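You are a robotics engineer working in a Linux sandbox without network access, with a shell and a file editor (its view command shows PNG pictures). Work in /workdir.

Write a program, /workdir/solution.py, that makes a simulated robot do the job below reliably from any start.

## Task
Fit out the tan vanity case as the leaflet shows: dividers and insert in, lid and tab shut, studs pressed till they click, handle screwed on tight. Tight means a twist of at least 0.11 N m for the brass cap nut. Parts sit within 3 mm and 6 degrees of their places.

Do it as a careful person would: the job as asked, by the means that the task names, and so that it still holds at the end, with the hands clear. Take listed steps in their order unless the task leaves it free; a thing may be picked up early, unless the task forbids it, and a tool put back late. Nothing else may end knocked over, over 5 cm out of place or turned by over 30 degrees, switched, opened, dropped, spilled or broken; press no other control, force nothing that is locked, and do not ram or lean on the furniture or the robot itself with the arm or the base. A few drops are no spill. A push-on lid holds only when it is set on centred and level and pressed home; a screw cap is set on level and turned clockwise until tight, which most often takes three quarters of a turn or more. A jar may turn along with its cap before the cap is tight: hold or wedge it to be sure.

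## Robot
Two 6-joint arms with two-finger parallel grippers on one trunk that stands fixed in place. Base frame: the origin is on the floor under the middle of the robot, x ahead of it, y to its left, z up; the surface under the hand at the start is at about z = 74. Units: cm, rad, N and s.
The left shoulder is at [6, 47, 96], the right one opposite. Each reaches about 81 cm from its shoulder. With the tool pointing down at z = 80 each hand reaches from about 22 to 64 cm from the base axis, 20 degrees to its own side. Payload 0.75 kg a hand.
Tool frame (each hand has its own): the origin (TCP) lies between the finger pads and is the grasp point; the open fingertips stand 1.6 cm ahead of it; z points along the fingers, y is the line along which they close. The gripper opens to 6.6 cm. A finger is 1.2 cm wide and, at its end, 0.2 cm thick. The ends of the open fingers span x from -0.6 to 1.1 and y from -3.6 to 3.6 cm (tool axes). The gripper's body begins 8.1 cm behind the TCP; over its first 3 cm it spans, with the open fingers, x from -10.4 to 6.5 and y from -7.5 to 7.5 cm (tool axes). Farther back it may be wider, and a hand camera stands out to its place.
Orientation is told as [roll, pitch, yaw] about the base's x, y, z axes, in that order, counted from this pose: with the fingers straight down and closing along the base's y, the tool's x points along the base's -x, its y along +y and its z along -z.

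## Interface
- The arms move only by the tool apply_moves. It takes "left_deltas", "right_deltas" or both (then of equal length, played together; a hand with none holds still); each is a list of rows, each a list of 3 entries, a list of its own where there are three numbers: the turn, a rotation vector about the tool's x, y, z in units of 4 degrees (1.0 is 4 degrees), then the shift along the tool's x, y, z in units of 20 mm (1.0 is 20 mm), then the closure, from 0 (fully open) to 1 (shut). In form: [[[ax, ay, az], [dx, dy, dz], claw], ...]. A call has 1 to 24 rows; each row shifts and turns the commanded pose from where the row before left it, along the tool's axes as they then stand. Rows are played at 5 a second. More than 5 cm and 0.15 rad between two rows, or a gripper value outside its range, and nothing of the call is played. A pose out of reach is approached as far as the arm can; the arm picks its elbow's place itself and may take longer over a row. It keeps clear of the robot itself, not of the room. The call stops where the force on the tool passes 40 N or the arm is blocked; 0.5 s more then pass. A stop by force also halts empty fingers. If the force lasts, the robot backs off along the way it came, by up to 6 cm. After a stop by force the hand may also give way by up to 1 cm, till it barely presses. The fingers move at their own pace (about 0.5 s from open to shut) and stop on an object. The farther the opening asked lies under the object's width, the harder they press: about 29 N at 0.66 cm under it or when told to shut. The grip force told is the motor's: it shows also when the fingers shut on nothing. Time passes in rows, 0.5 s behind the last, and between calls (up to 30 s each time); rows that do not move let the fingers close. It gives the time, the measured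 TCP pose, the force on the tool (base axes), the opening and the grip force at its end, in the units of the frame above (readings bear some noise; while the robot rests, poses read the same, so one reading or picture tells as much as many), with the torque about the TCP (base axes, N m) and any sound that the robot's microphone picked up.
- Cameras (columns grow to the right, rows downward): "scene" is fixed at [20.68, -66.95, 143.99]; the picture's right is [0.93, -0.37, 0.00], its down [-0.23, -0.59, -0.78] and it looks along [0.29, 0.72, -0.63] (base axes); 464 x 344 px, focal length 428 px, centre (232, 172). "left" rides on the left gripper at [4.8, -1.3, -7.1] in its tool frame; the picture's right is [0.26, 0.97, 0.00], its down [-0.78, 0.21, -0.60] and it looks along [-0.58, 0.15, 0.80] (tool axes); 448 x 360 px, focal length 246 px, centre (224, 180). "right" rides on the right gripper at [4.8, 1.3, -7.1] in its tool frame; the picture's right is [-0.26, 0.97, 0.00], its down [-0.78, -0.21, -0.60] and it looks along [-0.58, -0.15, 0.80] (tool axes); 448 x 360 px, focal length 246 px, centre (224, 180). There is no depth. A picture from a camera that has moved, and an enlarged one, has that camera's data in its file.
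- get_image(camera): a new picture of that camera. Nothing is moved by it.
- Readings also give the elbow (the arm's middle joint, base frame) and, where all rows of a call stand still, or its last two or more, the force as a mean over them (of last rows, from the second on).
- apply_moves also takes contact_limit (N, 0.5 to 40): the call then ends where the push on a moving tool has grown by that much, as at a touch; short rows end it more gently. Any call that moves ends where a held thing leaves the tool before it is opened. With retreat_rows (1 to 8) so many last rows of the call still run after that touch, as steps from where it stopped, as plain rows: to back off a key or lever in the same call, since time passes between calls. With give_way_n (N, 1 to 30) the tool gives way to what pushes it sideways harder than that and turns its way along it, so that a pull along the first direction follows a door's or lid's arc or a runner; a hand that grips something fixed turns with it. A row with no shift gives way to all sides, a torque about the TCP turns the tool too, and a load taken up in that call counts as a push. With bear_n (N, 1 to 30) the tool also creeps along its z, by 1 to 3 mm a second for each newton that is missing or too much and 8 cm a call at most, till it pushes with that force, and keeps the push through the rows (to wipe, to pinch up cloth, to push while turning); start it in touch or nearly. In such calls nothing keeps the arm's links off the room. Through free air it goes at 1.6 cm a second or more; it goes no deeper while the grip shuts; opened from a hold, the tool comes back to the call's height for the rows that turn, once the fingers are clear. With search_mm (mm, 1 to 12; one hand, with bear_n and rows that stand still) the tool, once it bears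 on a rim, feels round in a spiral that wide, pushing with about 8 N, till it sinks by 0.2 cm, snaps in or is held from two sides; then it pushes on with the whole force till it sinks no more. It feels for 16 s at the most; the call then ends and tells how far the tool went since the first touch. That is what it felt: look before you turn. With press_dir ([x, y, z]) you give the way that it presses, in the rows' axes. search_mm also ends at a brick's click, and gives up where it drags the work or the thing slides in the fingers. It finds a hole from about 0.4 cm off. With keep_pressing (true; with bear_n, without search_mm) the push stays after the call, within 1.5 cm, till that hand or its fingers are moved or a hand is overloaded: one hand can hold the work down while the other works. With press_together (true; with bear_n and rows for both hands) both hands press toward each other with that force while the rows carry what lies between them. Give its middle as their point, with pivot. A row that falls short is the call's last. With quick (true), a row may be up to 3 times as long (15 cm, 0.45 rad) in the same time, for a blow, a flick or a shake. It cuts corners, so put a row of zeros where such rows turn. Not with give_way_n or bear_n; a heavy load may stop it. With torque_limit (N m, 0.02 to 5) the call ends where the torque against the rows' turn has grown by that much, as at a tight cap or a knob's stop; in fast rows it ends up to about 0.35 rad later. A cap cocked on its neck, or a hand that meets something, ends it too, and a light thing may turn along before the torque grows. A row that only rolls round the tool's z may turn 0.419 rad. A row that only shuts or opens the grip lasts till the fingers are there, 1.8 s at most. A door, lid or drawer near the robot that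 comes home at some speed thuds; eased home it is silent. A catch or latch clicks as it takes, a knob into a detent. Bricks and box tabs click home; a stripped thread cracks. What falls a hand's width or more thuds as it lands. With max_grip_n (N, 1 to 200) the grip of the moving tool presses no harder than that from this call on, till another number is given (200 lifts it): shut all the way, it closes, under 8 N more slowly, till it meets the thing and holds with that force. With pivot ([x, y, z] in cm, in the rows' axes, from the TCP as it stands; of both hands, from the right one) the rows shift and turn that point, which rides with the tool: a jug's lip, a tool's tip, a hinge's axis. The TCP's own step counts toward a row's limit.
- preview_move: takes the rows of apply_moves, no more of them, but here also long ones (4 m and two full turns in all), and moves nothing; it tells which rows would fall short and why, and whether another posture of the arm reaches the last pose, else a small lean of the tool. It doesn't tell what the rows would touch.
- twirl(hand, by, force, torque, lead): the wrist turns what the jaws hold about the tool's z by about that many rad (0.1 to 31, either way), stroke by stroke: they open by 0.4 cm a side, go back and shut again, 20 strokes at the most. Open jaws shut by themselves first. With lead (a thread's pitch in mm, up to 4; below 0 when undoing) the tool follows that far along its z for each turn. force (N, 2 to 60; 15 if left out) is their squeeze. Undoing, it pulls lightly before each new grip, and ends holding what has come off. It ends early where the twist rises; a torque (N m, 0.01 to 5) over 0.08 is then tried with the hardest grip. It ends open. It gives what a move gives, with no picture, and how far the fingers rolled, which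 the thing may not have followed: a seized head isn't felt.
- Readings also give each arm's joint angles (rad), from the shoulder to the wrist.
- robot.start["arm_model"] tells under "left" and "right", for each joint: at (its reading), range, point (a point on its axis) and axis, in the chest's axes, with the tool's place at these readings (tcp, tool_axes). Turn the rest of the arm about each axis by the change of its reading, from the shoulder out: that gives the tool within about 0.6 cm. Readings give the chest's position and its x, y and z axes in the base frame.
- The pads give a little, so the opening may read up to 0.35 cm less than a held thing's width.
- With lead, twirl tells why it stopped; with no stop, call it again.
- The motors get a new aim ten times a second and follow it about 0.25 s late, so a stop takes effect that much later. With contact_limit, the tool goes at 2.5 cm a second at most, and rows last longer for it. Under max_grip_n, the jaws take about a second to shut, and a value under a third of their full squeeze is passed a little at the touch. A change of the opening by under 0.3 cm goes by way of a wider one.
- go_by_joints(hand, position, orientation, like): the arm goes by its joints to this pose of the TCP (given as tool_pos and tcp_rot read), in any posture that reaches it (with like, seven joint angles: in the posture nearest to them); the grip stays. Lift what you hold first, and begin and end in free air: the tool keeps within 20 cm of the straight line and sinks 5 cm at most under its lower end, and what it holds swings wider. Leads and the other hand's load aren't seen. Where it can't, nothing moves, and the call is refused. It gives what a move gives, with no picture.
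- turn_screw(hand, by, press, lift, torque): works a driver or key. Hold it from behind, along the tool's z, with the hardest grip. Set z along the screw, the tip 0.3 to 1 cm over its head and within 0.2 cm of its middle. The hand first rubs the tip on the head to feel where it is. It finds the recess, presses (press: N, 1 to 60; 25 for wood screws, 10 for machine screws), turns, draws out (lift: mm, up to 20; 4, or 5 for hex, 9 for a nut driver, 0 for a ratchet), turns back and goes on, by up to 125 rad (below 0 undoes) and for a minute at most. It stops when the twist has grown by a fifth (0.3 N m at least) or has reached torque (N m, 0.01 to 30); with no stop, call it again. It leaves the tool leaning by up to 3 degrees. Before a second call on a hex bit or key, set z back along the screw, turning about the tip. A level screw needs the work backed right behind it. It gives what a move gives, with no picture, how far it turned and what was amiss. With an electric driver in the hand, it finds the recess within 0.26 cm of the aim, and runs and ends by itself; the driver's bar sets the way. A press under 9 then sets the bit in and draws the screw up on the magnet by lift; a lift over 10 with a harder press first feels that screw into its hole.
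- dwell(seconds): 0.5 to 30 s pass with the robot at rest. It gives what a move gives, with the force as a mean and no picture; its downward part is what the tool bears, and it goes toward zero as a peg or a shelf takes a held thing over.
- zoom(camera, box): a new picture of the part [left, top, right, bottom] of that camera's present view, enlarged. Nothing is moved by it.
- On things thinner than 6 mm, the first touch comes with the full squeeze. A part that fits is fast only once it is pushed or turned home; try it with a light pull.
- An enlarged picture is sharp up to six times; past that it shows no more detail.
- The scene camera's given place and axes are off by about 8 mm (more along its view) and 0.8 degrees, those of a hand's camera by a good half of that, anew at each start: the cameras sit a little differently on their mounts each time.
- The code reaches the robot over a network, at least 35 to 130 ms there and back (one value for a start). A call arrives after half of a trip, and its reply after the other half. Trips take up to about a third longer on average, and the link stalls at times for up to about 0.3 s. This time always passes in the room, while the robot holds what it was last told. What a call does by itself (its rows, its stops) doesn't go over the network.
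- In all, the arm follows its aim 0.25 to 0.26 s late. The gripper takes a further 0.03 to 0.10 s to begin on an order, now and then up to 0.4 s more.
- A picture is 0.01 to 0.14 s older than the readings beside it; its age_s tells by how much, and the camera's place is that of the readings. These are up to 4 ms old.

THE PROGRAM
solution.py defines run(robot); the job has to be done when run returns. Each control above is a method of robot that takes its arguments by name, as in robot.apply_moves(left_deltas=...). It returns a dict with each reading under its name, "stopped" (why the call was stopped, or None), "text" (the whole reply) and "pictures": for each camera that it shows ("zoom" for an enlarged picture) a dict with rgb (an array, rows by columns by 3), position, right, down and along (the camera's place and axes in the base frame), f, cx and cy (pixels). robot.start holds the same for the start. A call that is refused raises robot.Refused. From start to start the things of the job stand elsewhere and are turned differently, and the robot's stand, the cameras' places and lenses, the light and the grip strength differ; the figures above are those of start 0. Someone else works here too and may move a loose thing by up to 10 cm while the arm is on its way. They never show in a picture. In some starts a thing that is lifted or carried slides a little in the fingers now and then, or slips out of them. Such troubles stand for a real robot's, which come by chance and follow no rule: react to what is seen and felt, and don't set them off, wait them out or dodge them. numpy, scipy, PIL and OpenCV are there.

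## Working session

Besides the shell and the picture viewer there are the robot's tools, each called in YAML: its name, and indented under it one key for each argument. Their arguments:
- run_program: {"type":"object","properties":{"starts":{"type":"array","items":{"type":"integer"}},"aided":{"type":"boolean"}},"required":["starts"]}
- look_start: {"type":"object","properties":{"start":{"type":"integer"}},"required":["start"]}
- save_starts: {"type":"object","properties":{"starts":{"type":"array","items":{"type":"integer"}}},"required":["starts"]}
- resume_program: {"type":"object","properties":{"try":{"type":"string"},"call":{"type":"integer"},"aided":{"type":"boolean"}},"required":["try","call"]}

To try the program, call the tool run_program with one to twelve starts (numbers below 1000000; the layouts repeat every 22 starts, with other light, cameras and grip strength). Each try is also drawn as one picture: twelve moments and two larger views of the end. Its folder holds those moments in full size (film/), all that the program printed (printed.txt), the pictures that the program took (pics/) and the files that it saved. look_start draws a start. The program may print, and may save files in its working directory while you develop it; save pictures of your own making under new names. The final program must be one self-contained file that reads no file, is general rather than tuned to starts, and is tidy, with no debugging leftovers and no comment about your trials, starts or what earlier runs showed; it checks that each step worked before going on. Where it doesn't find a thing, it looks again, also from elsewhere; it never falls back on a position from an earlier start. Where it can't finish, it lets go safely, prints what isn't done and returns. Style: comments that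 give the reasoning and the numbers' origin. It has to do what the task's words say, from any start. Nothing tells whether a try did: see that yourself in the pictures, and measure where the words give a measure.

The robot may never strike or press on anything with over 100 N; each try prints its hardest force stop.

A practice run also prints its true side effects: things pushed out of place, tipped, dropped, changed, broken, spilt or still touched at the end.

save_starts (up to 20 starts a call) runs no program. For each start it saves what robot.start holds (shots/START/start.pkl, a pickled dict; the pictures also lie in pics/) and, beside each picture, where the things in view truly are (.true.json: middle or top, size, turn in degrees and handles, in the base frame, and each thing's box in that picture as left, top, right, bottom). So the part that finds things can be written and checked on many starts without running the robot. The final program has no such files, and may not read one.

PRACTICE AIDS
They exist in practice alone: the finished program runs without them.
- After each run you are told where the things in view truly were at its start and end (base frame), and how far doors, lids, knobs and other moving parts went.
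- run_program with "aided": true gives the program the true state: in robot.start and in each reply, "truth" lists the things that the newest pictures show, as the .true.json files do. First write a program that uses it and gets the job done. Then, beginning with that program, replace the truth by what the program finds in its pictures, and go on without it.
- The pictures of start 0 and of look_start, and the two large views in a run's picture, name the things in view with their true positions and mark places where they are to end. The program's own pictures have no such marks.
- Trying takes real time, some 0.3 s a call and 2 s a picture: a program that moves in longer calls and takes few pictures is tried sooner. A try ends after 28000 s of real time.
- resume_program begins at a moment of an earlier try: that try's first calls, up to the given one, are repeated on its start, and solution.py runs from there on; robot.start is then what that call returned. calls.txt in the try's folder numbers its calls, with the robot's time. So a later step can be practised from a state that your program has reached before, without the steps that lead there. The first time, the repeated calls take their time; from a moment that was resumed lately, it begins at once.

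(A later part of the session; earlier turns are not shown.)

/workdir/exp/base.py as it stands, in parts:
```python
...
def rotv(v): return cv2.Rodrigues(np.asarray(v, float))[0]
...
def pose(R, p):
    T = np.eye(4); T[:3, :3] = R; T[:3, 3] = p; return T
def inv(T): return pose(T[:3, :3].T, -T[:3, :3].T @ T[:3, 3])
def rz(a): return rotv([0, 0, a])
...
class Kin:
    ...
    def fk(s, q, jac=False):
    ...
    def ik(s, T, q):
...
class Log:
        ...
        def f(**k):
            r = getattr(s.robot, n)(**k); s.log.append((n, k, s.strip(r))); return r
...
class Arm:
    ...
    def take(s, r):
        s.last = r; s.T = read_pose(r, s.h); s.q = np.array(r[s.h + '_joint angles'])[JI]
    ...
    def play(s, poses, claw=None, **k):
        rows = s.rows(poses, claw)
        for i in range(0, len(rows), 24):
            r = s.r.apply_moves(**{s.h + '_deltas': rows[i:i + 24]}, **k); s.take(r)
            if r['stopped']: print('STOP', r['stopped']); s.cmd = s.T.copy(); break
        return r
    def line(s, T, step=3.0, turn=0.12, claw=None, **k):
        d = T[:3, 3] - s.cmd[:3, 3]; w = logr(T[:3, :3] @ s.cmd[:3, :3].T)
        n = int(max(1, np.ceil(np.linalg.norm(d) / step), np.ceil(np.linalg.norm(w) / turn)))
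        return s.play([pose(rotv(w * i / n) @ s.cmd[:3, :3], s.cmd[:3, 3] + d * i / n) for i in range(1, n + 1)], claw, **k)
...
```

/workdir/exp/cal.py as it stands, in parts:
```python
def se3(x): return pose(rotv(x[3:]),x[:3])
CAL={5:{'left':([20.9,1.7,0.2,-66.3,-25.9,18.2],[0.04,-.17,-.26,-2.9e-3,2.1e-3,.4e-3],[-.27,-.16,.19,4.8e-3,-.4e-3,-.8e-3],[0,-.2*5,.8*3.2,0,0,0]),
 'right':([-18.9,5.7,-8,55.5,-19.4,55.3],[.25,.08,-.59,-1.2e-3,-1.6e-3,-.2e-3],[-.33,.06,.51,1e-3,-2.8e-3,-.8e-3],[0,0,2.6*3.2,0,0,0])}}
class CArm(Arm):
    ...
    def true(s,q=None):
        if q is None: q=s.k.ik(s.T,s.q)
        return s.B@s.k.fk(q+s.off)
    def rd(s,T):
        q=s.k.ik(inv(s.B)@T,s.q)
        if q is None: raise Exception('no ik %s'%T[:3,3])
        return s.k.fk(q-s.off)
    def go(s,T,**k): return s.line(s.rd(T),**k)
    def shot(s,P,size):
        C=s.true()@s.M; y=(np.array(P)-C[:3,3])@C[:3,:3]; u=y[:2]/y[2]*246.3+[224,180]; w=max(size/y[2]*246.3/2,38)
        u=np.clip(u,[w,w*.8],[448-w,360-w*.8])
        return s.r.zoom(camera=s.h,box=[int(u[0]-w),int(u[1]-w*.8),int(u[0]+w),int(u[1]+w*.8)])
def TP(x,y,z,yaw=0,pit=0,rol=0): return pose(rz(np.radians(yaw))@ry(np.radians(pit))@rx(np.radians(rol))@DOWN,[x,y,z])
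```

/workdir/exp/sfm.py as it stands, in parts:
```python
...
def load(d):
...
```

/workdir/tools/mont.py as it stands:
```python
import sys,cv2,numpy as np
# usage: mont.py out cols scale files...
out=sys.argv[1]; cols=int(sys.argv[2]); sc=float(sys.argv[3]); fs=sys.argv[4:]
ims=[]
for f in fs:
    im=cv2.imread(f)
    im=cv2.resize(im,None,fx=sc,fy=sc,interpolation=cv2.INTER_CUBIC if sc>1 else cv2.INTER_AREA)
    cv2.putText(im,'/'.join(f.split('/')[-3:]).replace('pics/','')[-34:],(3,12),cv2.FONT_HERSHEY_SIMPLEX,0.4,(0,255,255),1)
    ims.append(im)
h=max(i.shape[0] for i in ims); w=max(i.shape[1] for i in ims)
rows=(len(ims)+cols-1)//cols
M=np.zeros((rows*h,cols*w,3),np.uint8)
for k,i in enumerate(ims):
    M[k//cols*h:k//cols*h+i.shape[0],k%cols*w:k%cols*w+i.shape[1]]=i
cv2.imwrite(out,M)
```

View /workdir/tmp/m.png

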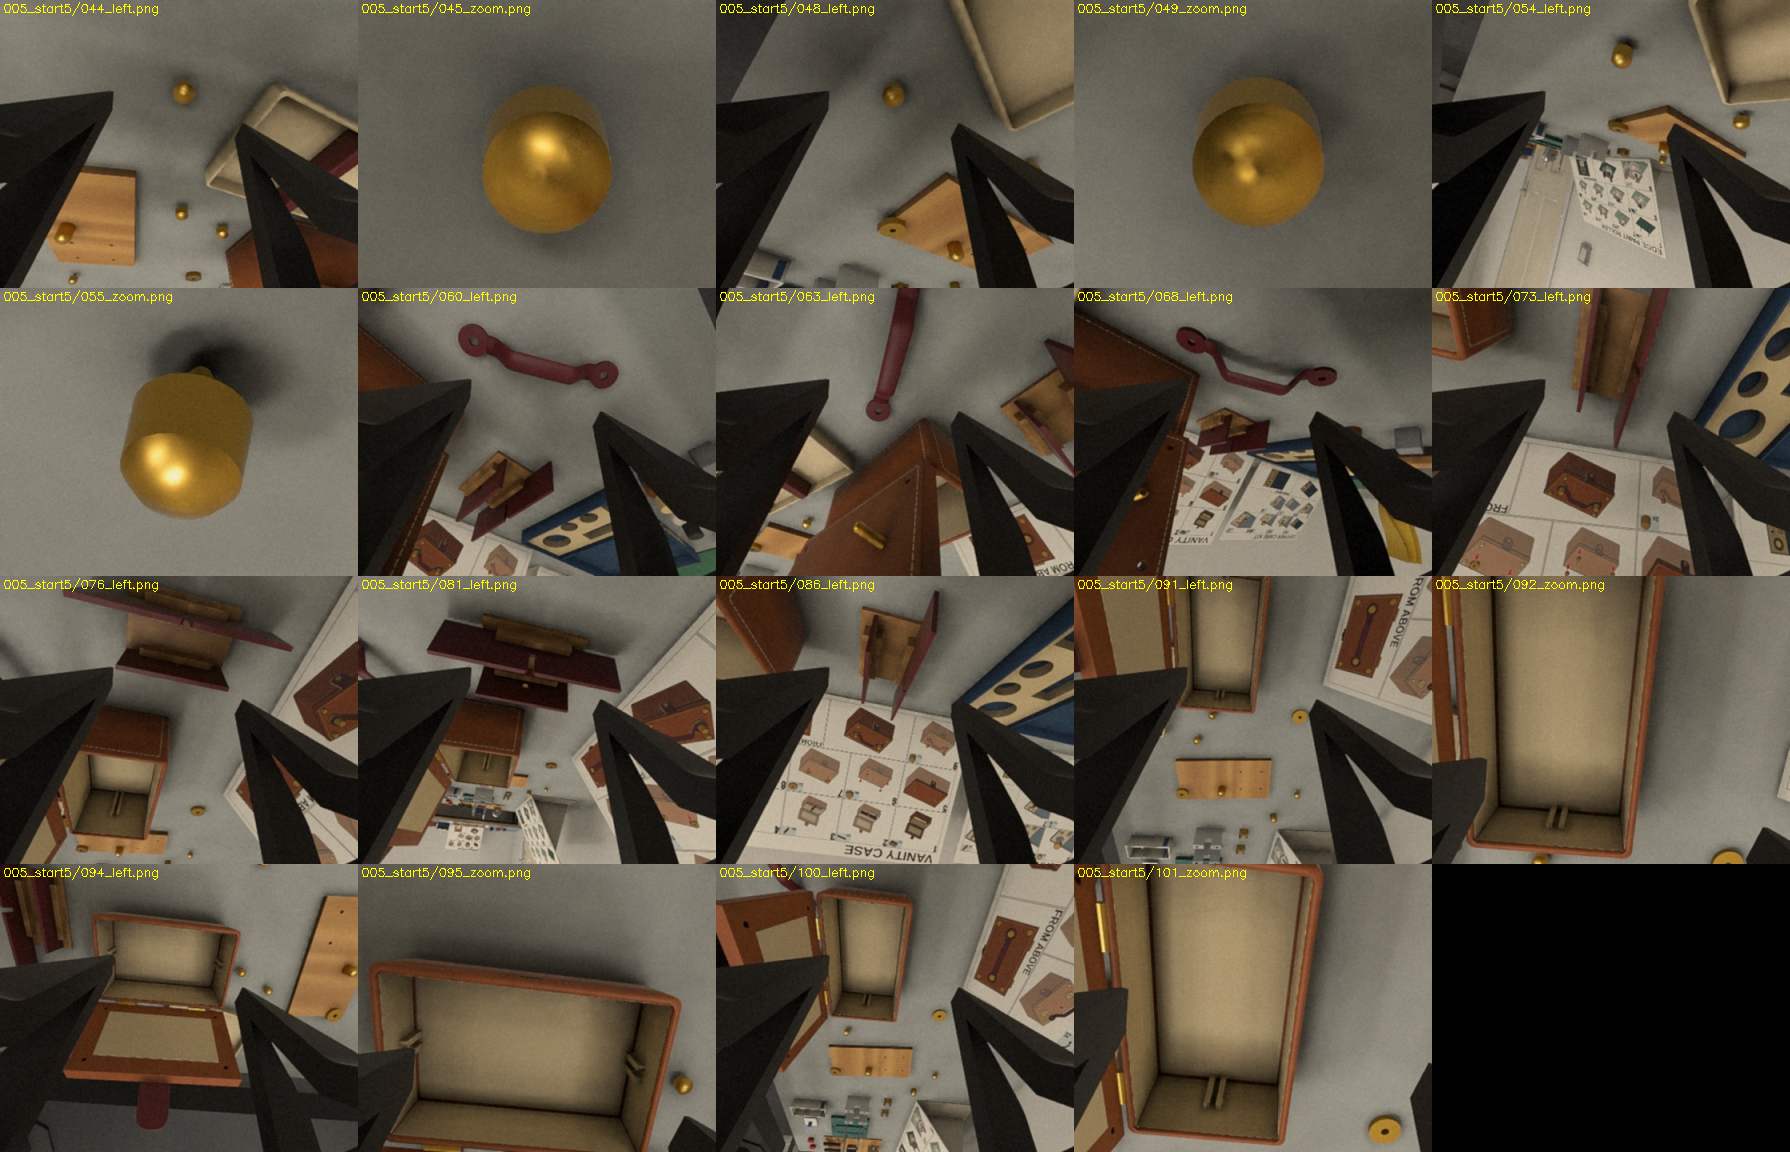

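View /workdir/tmp/m2.png

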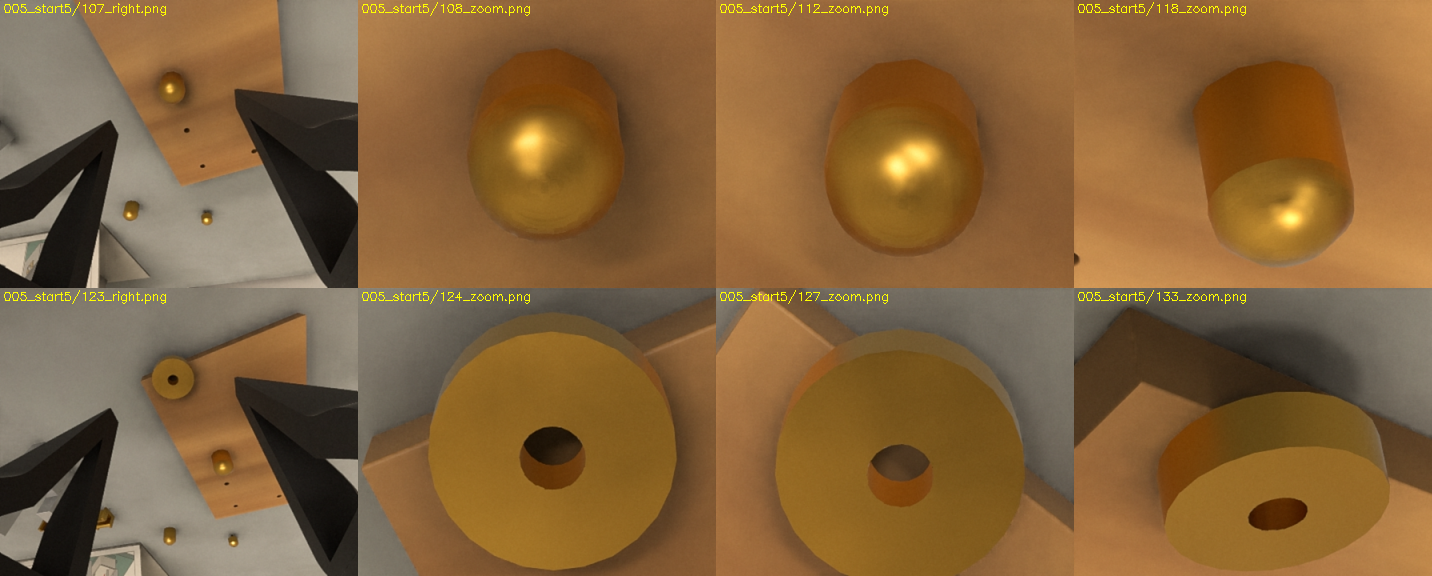

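```bash
cd /workdir; cat > exp/meas.py <<'E'
import sys,json
exec(open('exp/base.py').read()); exec(open('exp/cal.py').read())
np.set_printoptions(precision=2,suppress=True,linewidth=200)
class Fake: pass
def setup(d):
    global D,A
    D=d; f=Fake(); f.start=pickle.load(open(d+'/log.pkl','rb'))[0][2]
    A={h:CArm(f,h,5) for h in('left','right')}
def cam(name,h):
    p=json.load(open(f'{D}/pics/{name}.json')); a=A[h]
    u,_,v=np.linalg.svd(np.c_[p['right'],p['down'],p['along']]); C=pose(u@v,p['position'])
    M0=a.M@inv(se3(CAL[5][h][1])); q=a.k.ik(C@inv(M0),np.array([.7,.3,1.3,0,1.5,0])); T=a.true(q)
    return dict(C=T@a.M,T=T,f=p['f'],c=np.array([p['cx'],p['cy']]),im=cv2.imread(f'{D}/pics/{name}.png'))
def ortho(c,O,ex,ey,xr,yr,s,gam=0.7,step=1):
    xs=np.arange(xr[0],xr[1],1/s); ys=np.arange(yr[1],yr[0],-1/s)
    P=O+xs[None,:,None]*np.array(ex)+ys[:,None,None]*np.array(ey)
    Y=(P-c['C'][:3,3])@c['C'][:3,:3]; U=(Y[...,:2]/np.maximum(Y[...,2:],.1)*c['f']+c['c']-.5).astype(np.float32)
    im=cv2.remap(c['im'],U[...,0],U[...,1],cv2.INTER_CUBIC); im=(255*(im/255)**gam).astype(np.uint8); o=im.copy()
    for x in np.arange(np.ceil(xr[0]),xr[1],step): cv2.line(o,(int((x-xr[0])*s),0),(int((x-xr[0])*s),9999),(255,255,0) if x else (0,0,255))
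    for y in np.arange(np.ceil(yr[0]),yr[1],step): cv2.line(o,(0,int((yr[1]-y)*s)),(9999,int((yr[1]-y)*s)),(255,255,0) if y else (0,0,255))
    return cv2.addWeighted(im,.7,o,.3,0)
def hcat(ims):
    h=max(i.shape[0] for i in ims); return np.hstack([np.pad(i,((0,h-i.shape[0]),(0,4),(0,0))) for i in ims])
if __name__=='__main__':
    setup('runs/005_start5')
    log=pickle.load(open(D+'/log.pkl','rb')); Ts=[]
    for n,k,r in log:
        if n=='apply_moves': last=r
        if n=='get_image' and k['camera']=='right': A['left'].take(last); Ts.append(A['left'].true())
        if n=='apply_moves' and 'left_deltas' in k and len(k['left_deltas'])==1: print(k['left_deltas'][0][2],r['left_opening'])
    ims=[]
    c=cam('004_left','left'); T=c['T']
    for y in(-3.3,3.3): ims.append(ortho(c,T[:3,3]+T[:3,1]*y,T[:3,0],-T[:3,2],(-3,3),(-2.5,5),40))
    c=cam('107_right','right'); T=c['T']
    for y in(-3.3,3.3): ims.append(ortho(c,T[:3,3]+T[:3,1]*y,T[:3,0],-T[:3,2],(-3,3),(-2.5,5),40))
    ims=[np.vstack(ims[:2]),np.vstack(ims[2:])]
    T=Ts[1]; ims.append(ortho(cam('019_right','right'),T[:3,3],T[:3,0],-T[:3,2],(-12,8),(-3,24),22,0.6))
    ims.append(ortho(cam('020_zoom','right'),T[:3,3],T[:3,0],-T[:3,2],(-4,8),(-3,12),40,0.6))
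    T=Ts[2]; ims.append(ortho(cam('025_zoom','right'),T[:3,3],T[:3,1],-T[:3,2],(-4,4),(-3,12),40,0.6))
    cv2.imwrite('tmp/m.png',hcat(ims))
E
python3 exp/meas.py
```

```text
0 6.6
0.4 3.99
0.75 1.72
1 0.0
0.94 0.46
0 6.57
0 6.6
0 6.6
0 6.6
0 6.6
```

View /workdir/tmp/m.png

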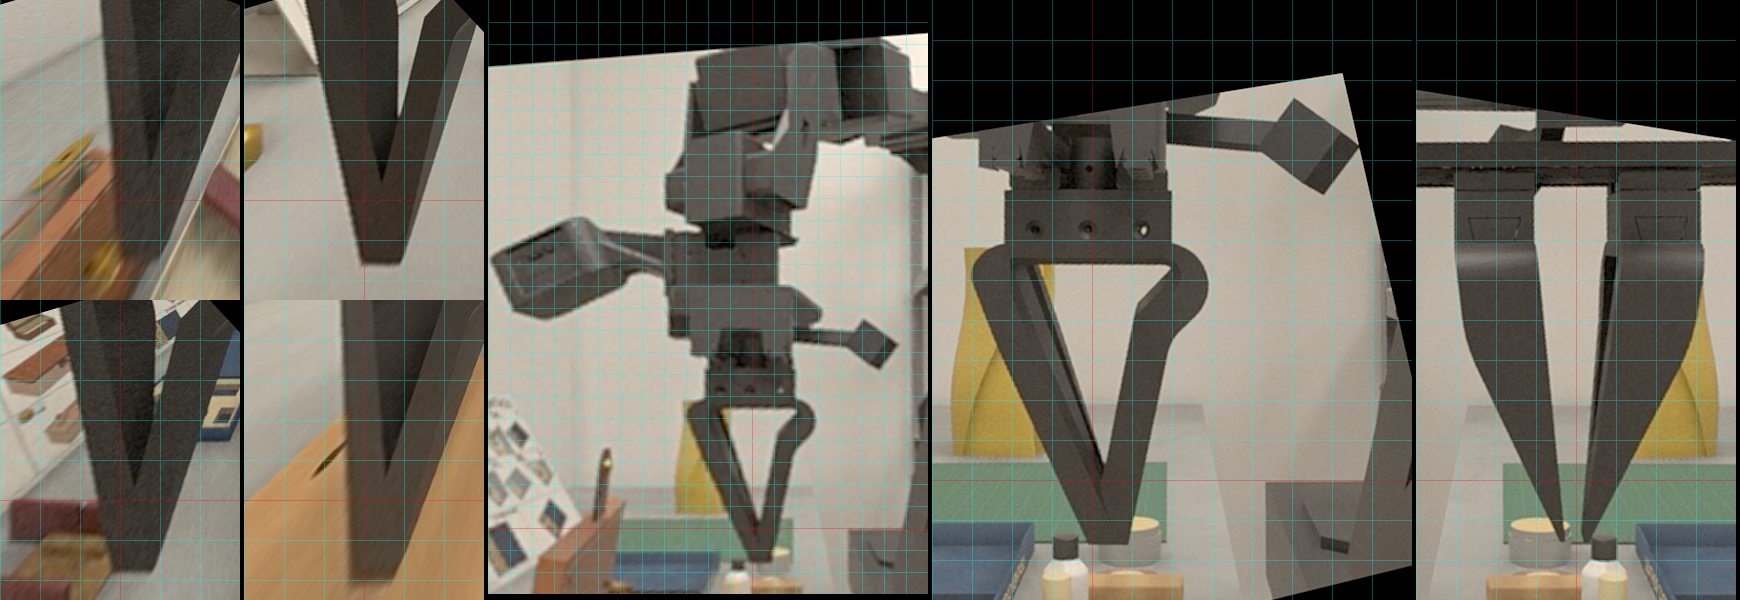

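```bash
cd /workdir; cat > exp/m2.py <<'E'
exec(open('exp/meas.py').read().split("if __name__")[0])
setup('runs/005_start5')
R=rz(np.radians(92)); O=np.array([43.5,18.4,74]); X,Y,Z=R.T
c=cam('101_zoom','left'); a=ortho(c,O+7.8*Z,X,Y,(-10,0),(-6.5,6.5),34)
b=ortho(c,O-8.5*X,Y,Z,(-6,6),(-1,9),44)
c=cam('095_zoom','left'); d=ortho(c,O+7.8*Z,X,Y,(-10,10),(-6.5,6.5),34)
r1=hcat([a,b,d])
R=rz(np.radians(2)); O=np.array([47.1,39.4,74]); X,Y,Z=R.T
a=ortho(cam('081_left','left'),O+.2*Y,X,Z,(-9,9),(-1,6),44,0.5)
R=rz(np.radians(-60)); O=np.array([30.7,29.3,74]); X,Y,Z=R.T
b=np.vstack([ortho(cam('068_left','left'),O,X,Z,(-8,8),(-.5,3.5),44),ortho(cam('060_left','left'),O+.4*Z,X,Y,(-8,8),(-2,2),44)])
r2=hcat([a,b]); w=max(r1.shape[1],r2.shape[1])
cv2.imwrite('tmp/m.png',np.vstack([np.pad(r,((0,4),(0,w-r.shape[1]),(0,0))) for r in(r1,r2)]))
E
python3 exp/m2.py
```

```text
(no output)
```

View /workdir/tmp/m.png

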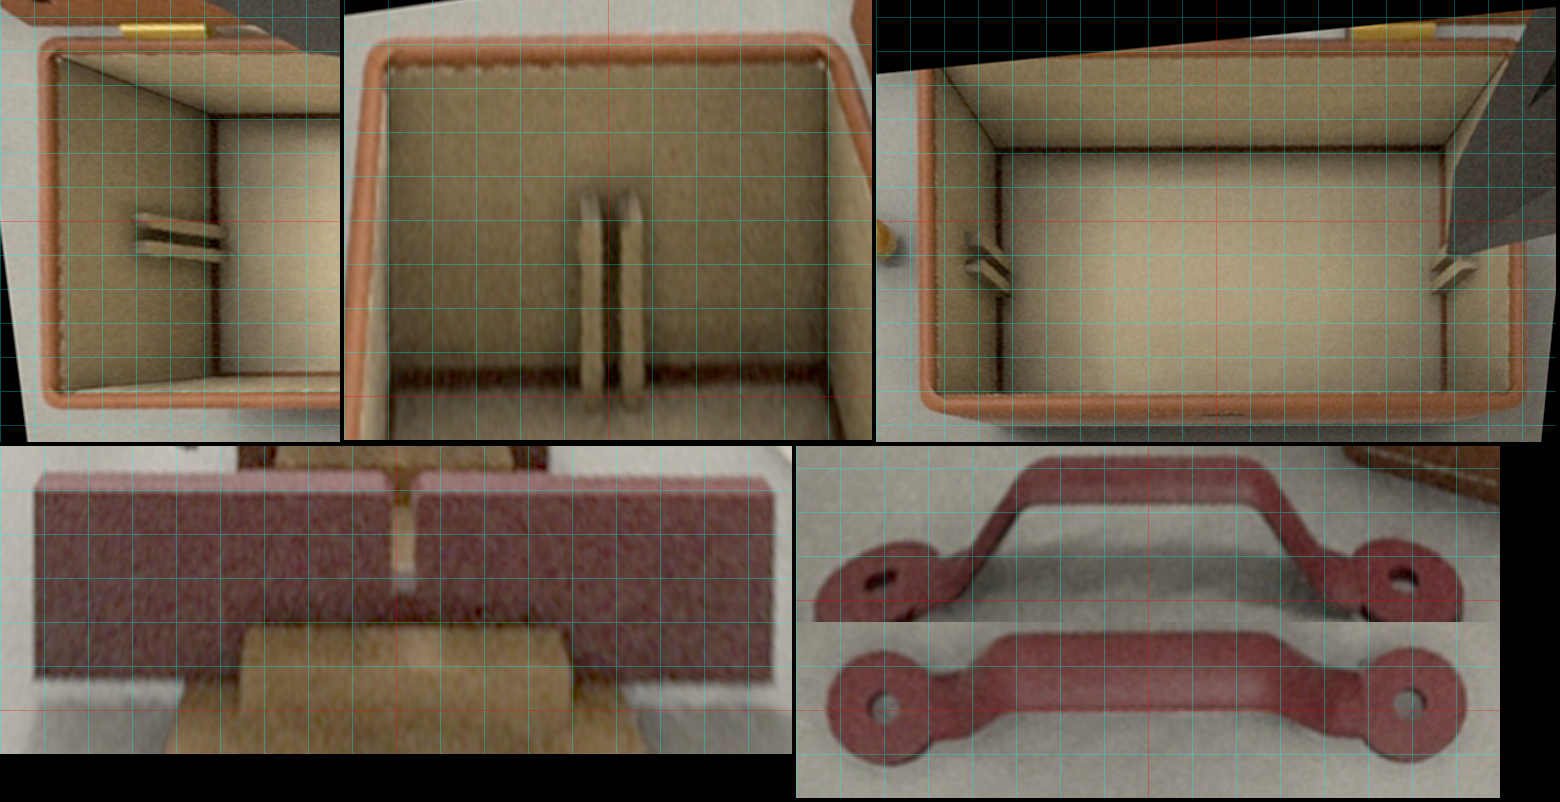

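```bash
cd /workdir; cat >> exp/cal.py <<'E'
np.set_printoptions(precision=2,suppress=True,linewidth=200)
TIP=pose(np.eye(3),[0.4,0,1.6])
KNOWN=('time','stopped','text','pictures','truth','chest position','chest axes')
def show(A,tag,r=None):
    r=r or A.last; T=A.true()@TIP
    ex={k:v for k,v in r.items() if k not in KNOWN and not k.startswith(('left_','right_','left joints','right joints'))}
    print(tag,'t',r['time'],'tip',T[:3,3],'e',(A.T-A.cmd)[:3,3],'F',r[A.h+'_force'],'op',r[A.h+'_opening'],r[A.h+'_finger_force'],r['stopped'] or '',ex or '')
def tip(A,T,**k): return A.go(T@inv(TIP),**k)
def settle(A,T,n=5,tol=0.07):
    T=T@inv(TIP); qs=A.k.ik(A.rd(T),A.q)
    lo=np.array([-4,-10,-3,2,-3,-6])*1e-3; hi=np.array([2,20,8,7,4,4])*1e-3
    for i in range(n):
        q=A.k.ik(A.T,A.q); e=(T-A.true())[:3,3]
        if np.linalg.norm(e*[1,1,.5])<tol: break
        qc=A.k.ik(A.cmd,A.q); d=qs-q
        base=np.where(d>0,np.maximum(qc,q-lo*.8),np.minimum(qc,q-hi*.8))
        qc=np.where(np.abs(d)>1.2e-3,base+0.8*d,qc)
        A.play([A.k.fk(qc)]*2)
    print('  settle',i,(T-A.true())[:3,3])
def rel(A,d,step=1.0,**k): return A.line(pose(A.cmd[:3,:3],A.cmd[:3,3]+d),step=step,**k)
def claw(A,w,**k): return A.play([A.cmd],1-w/6.6,**k)
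def tr(r,n,i=0):
    l=[t for t in r['truth'] if n in t['name']]
    return l[i] if l else None
def ptr(r,*ns):
    for n in ns:
        for t in r['truth']:
            if t['name'].endswith(n): print('   TRUE',n,t['centre'],t.get('yaw'),t.get('tilt'),t.get('now',''))
def up(T,h): return pose(T[:3,:3],T[:3,3]+[0,0,h])
def at(T,z): return pose(T[:3,:3],np.r_[T[:2,3],z])
def pick(A,T,w,z=100,**k):
    tip(A,at(A.true()@TIP,z)); tip(A,at(T,z),claw=1-w/6.6); tip(A,up(T,3)); tip(A,up(T,0.2),step=0.7); settle(A,T); claw(A,0,**k); show(A,'grip'); A.r.get_image(camera=A.h)
    rel(A,[0,0,4]); A.shot((A.true()@TIP)[:3,3],5); tip(A,at(T,z)); show(A,'lifted')
def scene(robot,P,size):
    p=SC; R=np.c_[p['right'],p['down'],p['along']]; y=(np.array(P)-p['position'])@R; u=y[:2]/y[2]*p['f']+[232,172]; w=size/y[2]*p['f']/2
    return robot.zoom(camera='scene',box=[int(max(u[0]-w,0)),int(max(u[1]-w*.74,0)),int(min(u[0]+w,464)),int(min(u[1]+w*.74,344))])
E
cat > exp/e3.py <<'E'
def main(robot):
    global SC
    SC=robot.start['pictures']['scene']; S=robot.start
    L=CArm(robot,'left',5); R=CArm(robot,'right',5)
    R.go(TP(28,-25,104,0))
    def casef(r):
        c=tr(r,'tan vanity'); return np.array(c['centre'][:2]+[74.]),c['yaw'],rz(np.radians(c['yaw']))
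    O,yaw,Rc=casef(S)
    t=tr(S,'long'); X=rz(np.radians(t['yaw']))[:,0]
    pick(L,TP(*(t['centre']+X*1.2+[0,0,1.0]),t['yaw']),2.5,102); ptr(L.last,'long divider')
    G=TP(*(O+Rc[:,0]*1.2+[0,0,3.7]),yaw); piv=O+[0,0,0.5]
    Rt=rotv(Rc[:,0]*np.radians(5)); G=pose(Rt,piv-Rt@piv)@G
    tip(L,at(pose(G[:3,:3],G[:3,3]-Rc[:,1]*2),102)); tip(L,up(G,9.5)); tip(L,up(G,8.2),step=.5);settle(L,up(G,8)); robot.get_image(camera='left'); scene(robot,O+[0,0,10],36); ptr(L.last,'long divider')
    rel(L,[0,0,-3],0.5); settle(L,up(G,5)); show(L,'over groove'); robot.get_image(camera='left'); ptr(L.last,'long divider')
    for i in range(3):
        rel(L,[0,0,-.8],0.2); show(L,'in'); ptr(L.last,'long divider','case')
    scene(robot,O+[0,0,10],36); robot.get_image(camera='left')
    claw(L,1.6); show(L,'released'); rel(L,[0,0,10],2); r=robot.get_image(camera='left'); ptr(r,'long divider','case')
    O,yaw,Rc=casef(r)
    t=tr(S,'short'); X=rz(np.radians(t['yaw']))[:,0]
    pick(L,TP(*(t['centre']+X*1.5+[0,0,1.0]),t['yaw']),2.5,102); ptr(L.last,'short divider')
    G=TP(*(O-Rc[:,1]*1.5+[0,0,3.7]),yaw-90)
    tip(L,at(G,102)); tip(L,up(G,9.5)); tip(L,up(G,8.2),step=.5);settle(L,up(G,8)); robot.get_image(camera='left'); ptr(L.last,'short divider')
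    rel(L,[0,0,-3],0.5); settle(L,up(G,5)); show(L,'over'); robot.get_image(camera='left'); ptr(L.last,'short divider')
    for i in range(6):
        rel(L,[0,0,-.8],0.2); show(L,'in'); ptr(L.last,'short divider','case')
        if L.T[2,3]-L.cmd[2,3]>0.9: break
    scene(robot,O+[0,0,10],36); robot.get_image(camera='left')
    claw(L,1.6); show(L,'released'); rel(L,[0,0,10],2); r=robot.get_image(camera='left'); ptr(r,'divider','case')
    O,yaw,Rc=casef(r)
    t=tr(S,'insert'); X=rz(np.radians(t['yaw']-90))[:,0]
    tip(L,at(G,102)); tip(L,TP(25,8,102,-60)); tip(L,TP(25,8,102,-150))
    pick(L,TP(*(t['centre']+X*1.5+[0,0,0.1]),t['yaw']-90),4,102); ptr(L.last,'insert')
    tip(L,TP(40,15,102,-90))
    G=TP(*(O-Rc[:,1]*1.5+[0,0,4.9+1.4]),yaw-90)
    tip(L,at(G,102)); tip(L,up(G,5.5)); tip(L,up(G,4),step=.5);settle(L,up(G,3.8)); robot.get_image(camera='left'); ptr(L.last,'insert')
    for i in range(5):
        rel(L,[0,0,-.8],0.2); show(L,'in'); ptr(L.last,'insert','case')
        if L.T[2,3]-L.cmd[2,3]>0.9: break
    scene(robot,O+[0,0,10],36); robot.get_image(camera='left')
    claw(L,3.5); show(L,'released'); rel(L,[0,0,20],2); r=robot.get_image(camera='left'); ptr(r,'insert','case')
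E
cat exp/base.py exp/cal.py exp/e3.py > solution.py
```

```text
(no output)
```

run_program:
  starts: [5]
  aided: true

```text
start 5: the program ran to its end; ended at 128 s after 106 calls; force stops 3, the hardest at 41 N; side effects: none; picture: runs/006_start5/film.png
truly, at the start (base frame, cm): tan vanity case middle [44.9, 18.1, 77.9], turned 84.0 degrees; long divider middle [47.1, 39.4, 76.8], turned 2.0 degrees; short divider middle [47.3, 35.0, 76.8], turned 2.0 degrees; cream jewellery insert middle [30.6, 9.2, 75.3], turned -100.0 degrees; leather handle middle [30.7, 29.3, 75.5], turned -60.0 degrees; brass handle collar middle [58.9, 6.9, 74.3], turned -120.0 degrees; brass handle collar middle [36.9, -14.5, 75.3], turned -136.0 degrees; brass cap nut middle [45.6, -12.4, 76.0], turned -23.0 degrees; brass cap nut middle [59.3, -21.5, 75.0], turned -102.0 degrees; brass corner stud middle [63.3, -13.0, 74.8], turned 66.0 degrees; brass corner stud middle [39.9, -0.3, 74.8], turned 6.0 degrees; brass corner stud middle [26.4, -3.8, 74.8], turned -98.0 degrees; brass corner stud middle [42.5, 5.5, 74.8], turned 170.0 degrees; closing tab middle [35.7, 19.1, 94.7], turned to 85.0 degrees (shut 0.0, open 100.0); vanity case lid middle [37.4, 19.0, 87.1], turned to 102.0 degrees (shut 0.0, open 102.0); divider stand middle [47.2, 37.2, 75.0], turned -88.0 degrees
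truly, at the end (base frame, cm): tan vanity case middle [43.0, 17.8, 77.9], turned 79.0 degrees; cream jewellery insert middle [55.7, 16.7, 75.3], turned 88.0 degrees; leather handle middle [30.7, 29.3, 75.5], turned -60.0 degrees; brass handle collar middle [58.9, 6.9, 74.3], turned -120.0 degrees; brass handle collar middle [36.9, -14.5, 75.3], turned -136.0 degrees; brass cap nut middle [45.6, -12.4, 76.0], turned -23.0 degrees; brass cap nut middle [59.3, -21.5, 75.0], turned -102.0 degrees; brass corner stud middle [63.3, -13.0, 74.8], turned 66.0 degrees; brass corner stud middle [39.9, -0.3, 74.8], turned 6.0 degrees; brass corner stud middle [26.4, -3.8, 74.8], turned -98.0 degrees; brass corner stud middle [42.5, 5.5, 74.8], turned 170.0 degrees; vanity case lid middle [43.0, 17.8, 82.5], turned to -0.0 degrees (shut 0.0, open 102.0); closing tab middle [48.7, 16.8, 80.8], turned to 0.1 degrees (shut 0.0, open 100.0); white paint trough middle [28.7, -34.5, 75.5], turned -90.0 degrees; roller cheek middle [43.5, -28.5, 76.3], turned -90.0 degrees; roller cheek middle [43.5, -35.5, 76.3], turned -90.0 degrees
truly, parts that move: closing tab turns from 0 (shut) to 100 (open) degrees: 85 at the start, 0.1 to 85.1 on the way, 0.1 at the end; vanity case lid turns from 0 (shut) to 102 (open) degrees: 102 at the start, -0 to 102 on the way, -0 at the end
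 now the measured one
in t 75.5 tip [47.49 17.77 84.87] e [0. 0. 0.] F [3.7, -2.6, 5.3] op 0.26 32.8 stopped in row 4 (left hand): the force on the tool passed its limit at 40 N (the readings are from after the stop); the commanded pose is now the measured one {'stops so far': '2, the hardest at 41 N', 'stopped in row 4 (left hand)': 'the force on the tool passed its limit at 40 N (the readings are from after the stop); the commanded pose is now the measured one'}
   TRUE short divider [45.9, 17.8, 84.0] -6.0 2 
   TRUE case [44.9, 18.1, 77.9] 84.0 0 
in t 77.0 tip [47.96 17.76 84.9 ] e [0.45 0.02 0.83] F [3.2, -1.1, 8.9] op 0.26 33.0  {'stops so far': '2, the hardest at 41 N'}
   TRUE short divider [46.4, 17.8, 84.0] -6.0 2 
   TRUE case [44.9, 18.1, 77.9] 84.0 0 
in t 78.5 tip [48.21 17.74 84.87] e [0.69 0.01 1.59] F [2.6, 0.2, 11.3] op 0.26 32.6  {'stops so far': '2, the hardest at 41 N'}
   TRUE short divider [46.6, 17.7, 83.9] -6.0 3 
   TRUE case [44.9, 18.1, 77.9] 84.0 0 
released t 80.2 tip [47.71 17.62 83.9 ] e [ 0.22 -0.13  0.63] F [1.4, 0.2, 2.7] op 1.58 0.3  {'stops so far': '2, the hardest at 41 N'}
   TRUE divider [45.1, 16.4, 78.6] 68.0 84 
   TRUE divider [44.5, 21.1, 76.9] -74.0 95 
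   TRUE case [44.9, 18.1, 77.9] 84.0 0 
  settle 4 [-0.02  0.1  -0.03]
grip t 101.6 tip [29.12  9.35 75.45] e [ 0.13  0.14 -0.57] F [3.4, -6.0, -0.1] op 1.32 32.6  {'stops so far': '2, the hardest at 41 N'}
lifted t 105.5 tip [ 29.09   9.47 100.91] e [-0.02 -0.03 -1.08] F [1.8, -0.8, -3.6] op 1.32 32.4  {'stops so far': '2, the hardest at 41 N'}
   TRUE insert [30.5, 9.0, 100.7] -100.0 2 
STOP stopped in row 2 (left hand): the force on the tool passed its limit at 40 N (the readings are from after the stop); the commanded pose is now the measured one
  settle 4 [-0.38  0.12 -0.81]
   TRUE insert [45.3, 17.8, 86.0] 83.0 21 
in t 122.5 tip [47.03 17.63 84.88] e [ 0.22 -0.14  0.78] F [2.2, -2.2, 2.9] op 1.32 33.0  {'stops so far': '3, the hardest at 41 N'}
   TRUE insert [45.5, 17.7, 86.0] 83.0 20 
   TRUE case [43.3, 17.7, 77.9] 78.0 0 
in t 123.9 tip [47.27 17.53 84.75] e [ 0.45 -0.22  1.45] F [2.4, -1.9, 9.4] op 1.32 32.8  {'stops so far': '3, the hardest at 41 N'}
   TRUE insert [45.7, 17.6, 85.8] 83.0 20 
   TRUE case [43.3, 17.7, 77.9] 78.0 0 
released t 125.2 tip [47.33 17.47 84.7 ] e [ 0.51 -0.27  1.4 ] F [1.2, 0.2, 6.6] op 3.5 0.0  {'stops so far': '3, the hardest at 41 N'}
   TRUE insert [55.7, 16.7, 75.3] 88.0 0 
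   TRUE case [43.0, 17.8, 77.9] 79.0 0
```

```bash
cd /workdir; d=$(ls -d runs/* | tail -1); cat $d/printed.txt | head -70;  python3 tools/mont.py tmp/m.png 6 0.7 $(ls $d/pics/*.png | sed -n 4,27p)
```

```text
  settle 3 [ 0.05 -0.04  0.02]
grip t 12.6 tip [48.27 39.54 77.79] e [-0.16 -0.16  0.12] F [-5.0, 0.6, 1.3] op 0.26 32.9  
lifted t 16.4 tip [ 48.27  39.31 100.89] e [ 0.02 -0.13 -1.1 ] F [0.7, -0.5, -3.1] op 0.26 33.4  
   TRUE long divider [47.1, 39.2, 100.0] 2.0 1 
  settle 3 [-0.02  0.    0.09]
   TRUE long divider [45.1, 18.2, 84.6] 84.0 5 
  settle 4 [-0.04  0.02  0.07]
over groove t 32.6 tip [45.34 19.25 82.62] e [ 0.38  0.55 -0.66] F [6.8, -2.0, -0.1] op 0.26 33.2  
   TRUE long divider [45.1, 17.8, 82.0] 85.0 15 
in t 34.2 tip [45.44 19.06 82.47] e [ 0.47  0.38 -0.02] F [5.3, -0.5, 2.9] op 0.26 32.6  
   TRUE long divider [45.2, 17.6, 81.8] 84.0 16 
   TRUE case [44.9, 18.1, 77.9] 84.0 0 
in t 35.6 tip [45.58 18.99 82.26] e [0.6  0.33 0.56] F [2.1, 1.1, 5.8] op 0.26 32.5  
   TRUE long divider [45.3, 17.5, 81.6] 83.0 18 
   TRUE case [44.9, 18.1, 77.9] 84.0 0 
in t 37.0 tip [45.61 18.95 81.62] e [0.64 0.3  0.72] F [0.0, 1.7, 6.5] op 0.26 33.1  
   TRUE long divider [45.3, 17.4, 81.1] 83.0 21 
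   TRUE case [44.9, 18.1, 77.9] 84.0 0 
released t 38.3 tip [45.19 18.57 81.26] e [ 0.23 -0.09  0.37] F [-1.3, 0.9, 1.5] op 1.58 0.1  
   TRUE long divider [45.0, 16.8, 80.4] 84.0 29 
   TRUE case [44.9, 18.1, 77.9] 84.0 0 
  settle 3 [-0.05  0.04  0.02]
grip t 53.0 tip [48.87 35.08 77.8 ] e [-0.26 -0.16 -0.75] F [5.9, -1.7, -0.4] op 0.26 33.1  
lifted t 56.7 tip [ 48.73  34.98 100.7 ] e [-0.03 -0.09 -1.29] F [0.6, 0.0, -3.7] op 0.26 33.3  
   TRUE short divider [47.1, 34.8, 99.8] 2.0 2 
  settle 4 [-0.1   0.02 -0.02]
   TRUE short divider [44.9, 18.0, 84.7] -6.0 0 
STOP stopped in row 2 (left hand): the force on the tool passed its limit at 41 N (the readings are from after the stop); the commanded pose is now the measured one
  settle 4 [-0.89  0.12 -2.17]
over t 73.8 tip [47.35 17.78 84.85] e [ 1.69 -0.14  3.87] F [-0.6, 2.3, 33.9] op 0.26 33.3  {'stops so far': '1, the hardest at 41 N'}
   TRUE short divider [45.7, 17.8, 84.0] -6.0 1 
STOP stopped in row 4 (left hand): the force on the tool passed its limit at 40 N (the readings are from after the stop); the commanded pose is now the measured one
in t 75.5 tip [47.49 17.77 84.87] e [0. 0. 0.] F [3.7, -2.6, 5.3] op 0.26 32.8 stopped in row 4 (left hand): the force on the tool passed its limit at 40 N (the readings are from after the stop); the commanded pose is now the measured one {'stops so far': '2, the hardest at 41 N', 'stopped in row 4 (left hand)': 'the force on the tool passed its limit at 40 N (the readings are from after the stop); the commanded pose is now the measured one'}
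   TRUE short divider [45.9, 17.8, 84.0] -6.0 2 
   TRUE case [44.9, 18.1, 77.9] 84.0 0 
in t 77.0 tip [47.96 17.76 84.9 ] e [0.45 0.02 0.83] F [3.2, -1.1, 8.9] op 0.26 33.0  {'stops so far': '2, the hardest at 41 N'}
   TRUE short divider [46.4, 17.8, 84.0] -6.0 2 
   TRUE case [44.9, 18.1, 77.9] 84.0 0 
in t 78.5 tip [48.21 17.74 84.87] e [0.69 0.01 1.59] F [2.6, 0.2, 11.3] op 0.26 32.6  {'stops so far': '2, the hardest at 41 N'}
   TRUE short divider [46.6, 17.7, 83.9] -6.0 3 
   TRUE case [44.9, 18.1, 77.9] 84.0 0 
released t 80.2 tip [47.71 17.62 83.9 ] e [ 0.22 -0.13  0.63] F [1.4, 0.2, 2.7] op 1.58 0.3  {'stops so far': '2, the hardest at 41 N'}
   TRUE divider [45.1, 16.4, 78.6] 68.0 84 
   TRUE divider [44.5, 21.1, 76.9] -74.0 95 
   TRUE case [44.9, 18.1, 77.9] 84.0 0 
  settle 4 [-0.02  0.1  -0.03]
grip t 101.6 tip [29.12  9.35 75.45] e [ 0.13  0.14 -0.57] F [3.4, -6.0, -0.1] op 1.32 32.6  {'stops so far': '2, the hardest at 41 N'}
lifted t 105.5 tip [ 29.09   9.47 100.91] e [-0.02 -0.03 -1.08] F [1.8, -0.8, -3.6] op 1.32 32.4  {'stops so far': '2, the hardest at 41 N'}
   TRUE insert [30.5, 9.0, 100.7] -100.0 2 
STOP stopped in row 2 (left hand): the force on the tool passed its limit at 40 N (the readings are from after the stop); the commanded pose is now the measured one
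  settle 4 [-0.38  0.12 -0.81]
   TRUE insert [45.3, 17.8, 86.0] 83.0 21 
in t 122.5 tip [47.03 17.63 84.88] e [ 0.22 -0.14  0.78] F [2.2, -2.2, 2.9] op 1.32 33.0  {'stops so far': '3, the hardest at 41 N'}
   TRUE insert [45.5, 17.7, 86.0] 83.0 20 
   TRUE case [43.3, 17.7, 77.9] 78.0 0 
in t 123.9 tip [47.27 17.53 84.75] e [ 0.45 -0.22  1.45] F [2.4, -1.9, 9.4] op 1.32 32.8  {'stops so far': '3, the hardest at 41 N'}
   TRUE insert [45.7, 17.6, 85.8] 83.0 20 
   TRUE case [43.3, 17.7, 77.9] 78.0 0 
released t 125.2 tip [47.33 17.47 84.7 ] e [ 0.51 -0.27  1.4 ] F [1.2, 0.2, 6.6] op 3.5 0.0  {'stops so far': '3, the hardest at 41 N'}
   TRUE insert [55.7, 16.7, 75.3] 88.0 0 
   TRUE case [43.0, 17.8, 77.9] 79.0 0 
```

View /workdir/tmp/m.png

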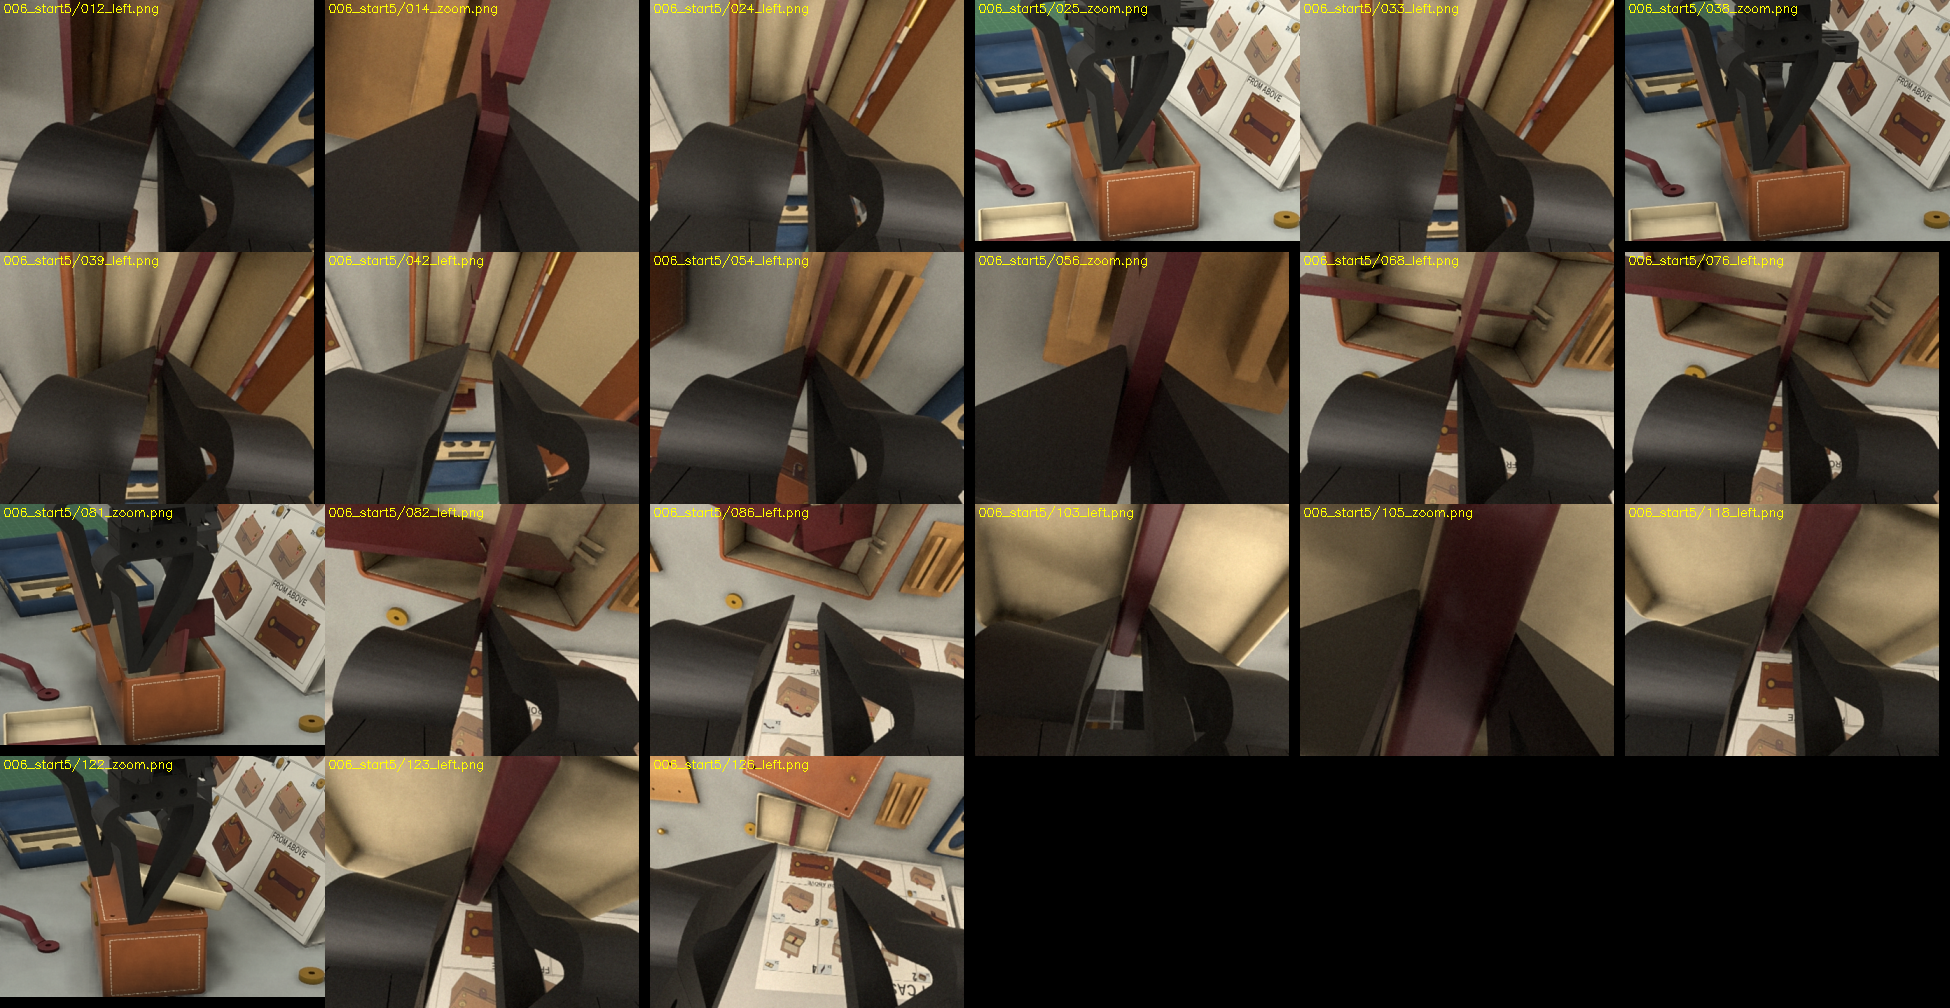

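```bash
cd /workdir; tail -3 runs/006_start5/calls.txt; python3 - <<'E'
import pickle
m=pickle.load(open('runs/006_start5/log.pkl','rb'))[0][2]
p={k:(v.tolist() if hasattr(v,'tolist') else v) for k,v in m['pictures']['scene'].items()}
open('exp/cal.py','a').write('MODEL=%r\nSC=%r\n'%(m['arm_model'],p)+'''
def begin(robot):
    robot.start.setdefault('arm_model',MODEL)
    L=CArm(robot,'left',5); R=CArm(robot,'right',5)
    for A in(L,R): A.claw=min(1,max(0,1-robot.start[A.h+'_opening']/6.6)) if robot.start[A.h+'_finger_force']<3 else 1
    return L,R
def sync(A):
    r=A.r.go_by_joints(hand=A.h,position=A.last[A.h+'_tool_pos'],orientation=A.last[A.h+'_tcp_rot'],like=A.last[A.h+'_joint angles']); A.cmd=A.T.copy(); A.take(r); show(A,'sync')
''')
E
sed -i "s/^KNOWN=(/KNOWN=('stops so far',/; s/'left joints','right joints'/'left joints','right joints','stopped in'/; s/print('STOP', r\['stopped'\])/print('STOP', r['stopped'][:150])/" exp/cal.py exp/base.py
cat > exp/e4.py <<'E'
def main(robot):
    print(robot.start.keys())
    L,R=begin(robot); sync(L); sync(R)
    O=np.array([43,17.8,74]);yaw=79;Rc=rz(np.radians(yaw))
    tip(L,TP(*(O+Rc@[0,2,17]),yaw-90)); robot.get_image(camera='left')
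    tip(L,TP(*(O+Rc@[-7,3,13]),yaw-90)); robot.get_image(camera='left'); L.shot(O+Rc@[-7.6,4.1,9.2],3); L.shot(O+Rc@[-6,0,10],3)
    tip(L,TP(*(O+Rc@[0,2,24]),yaw-90))
    tip(R,TP(*(O+Rc@[-15,0,22]),yaw,-35));tip(R,TP(*(O+Rc@[-14,-5,12]),yaw,-35)); robot.get_image(camera='right'); R.shot(O+Rc@[-6,0,10],3); R.shot(O+Rc@[0,-5.8,7],7)
E
cat exp/base.py exp/cal.py exp/e4.py > solution.py
```

```text
104 125.2 s apply_moves
105 127.8 s apply_moves
106 127.9 s get_image
```

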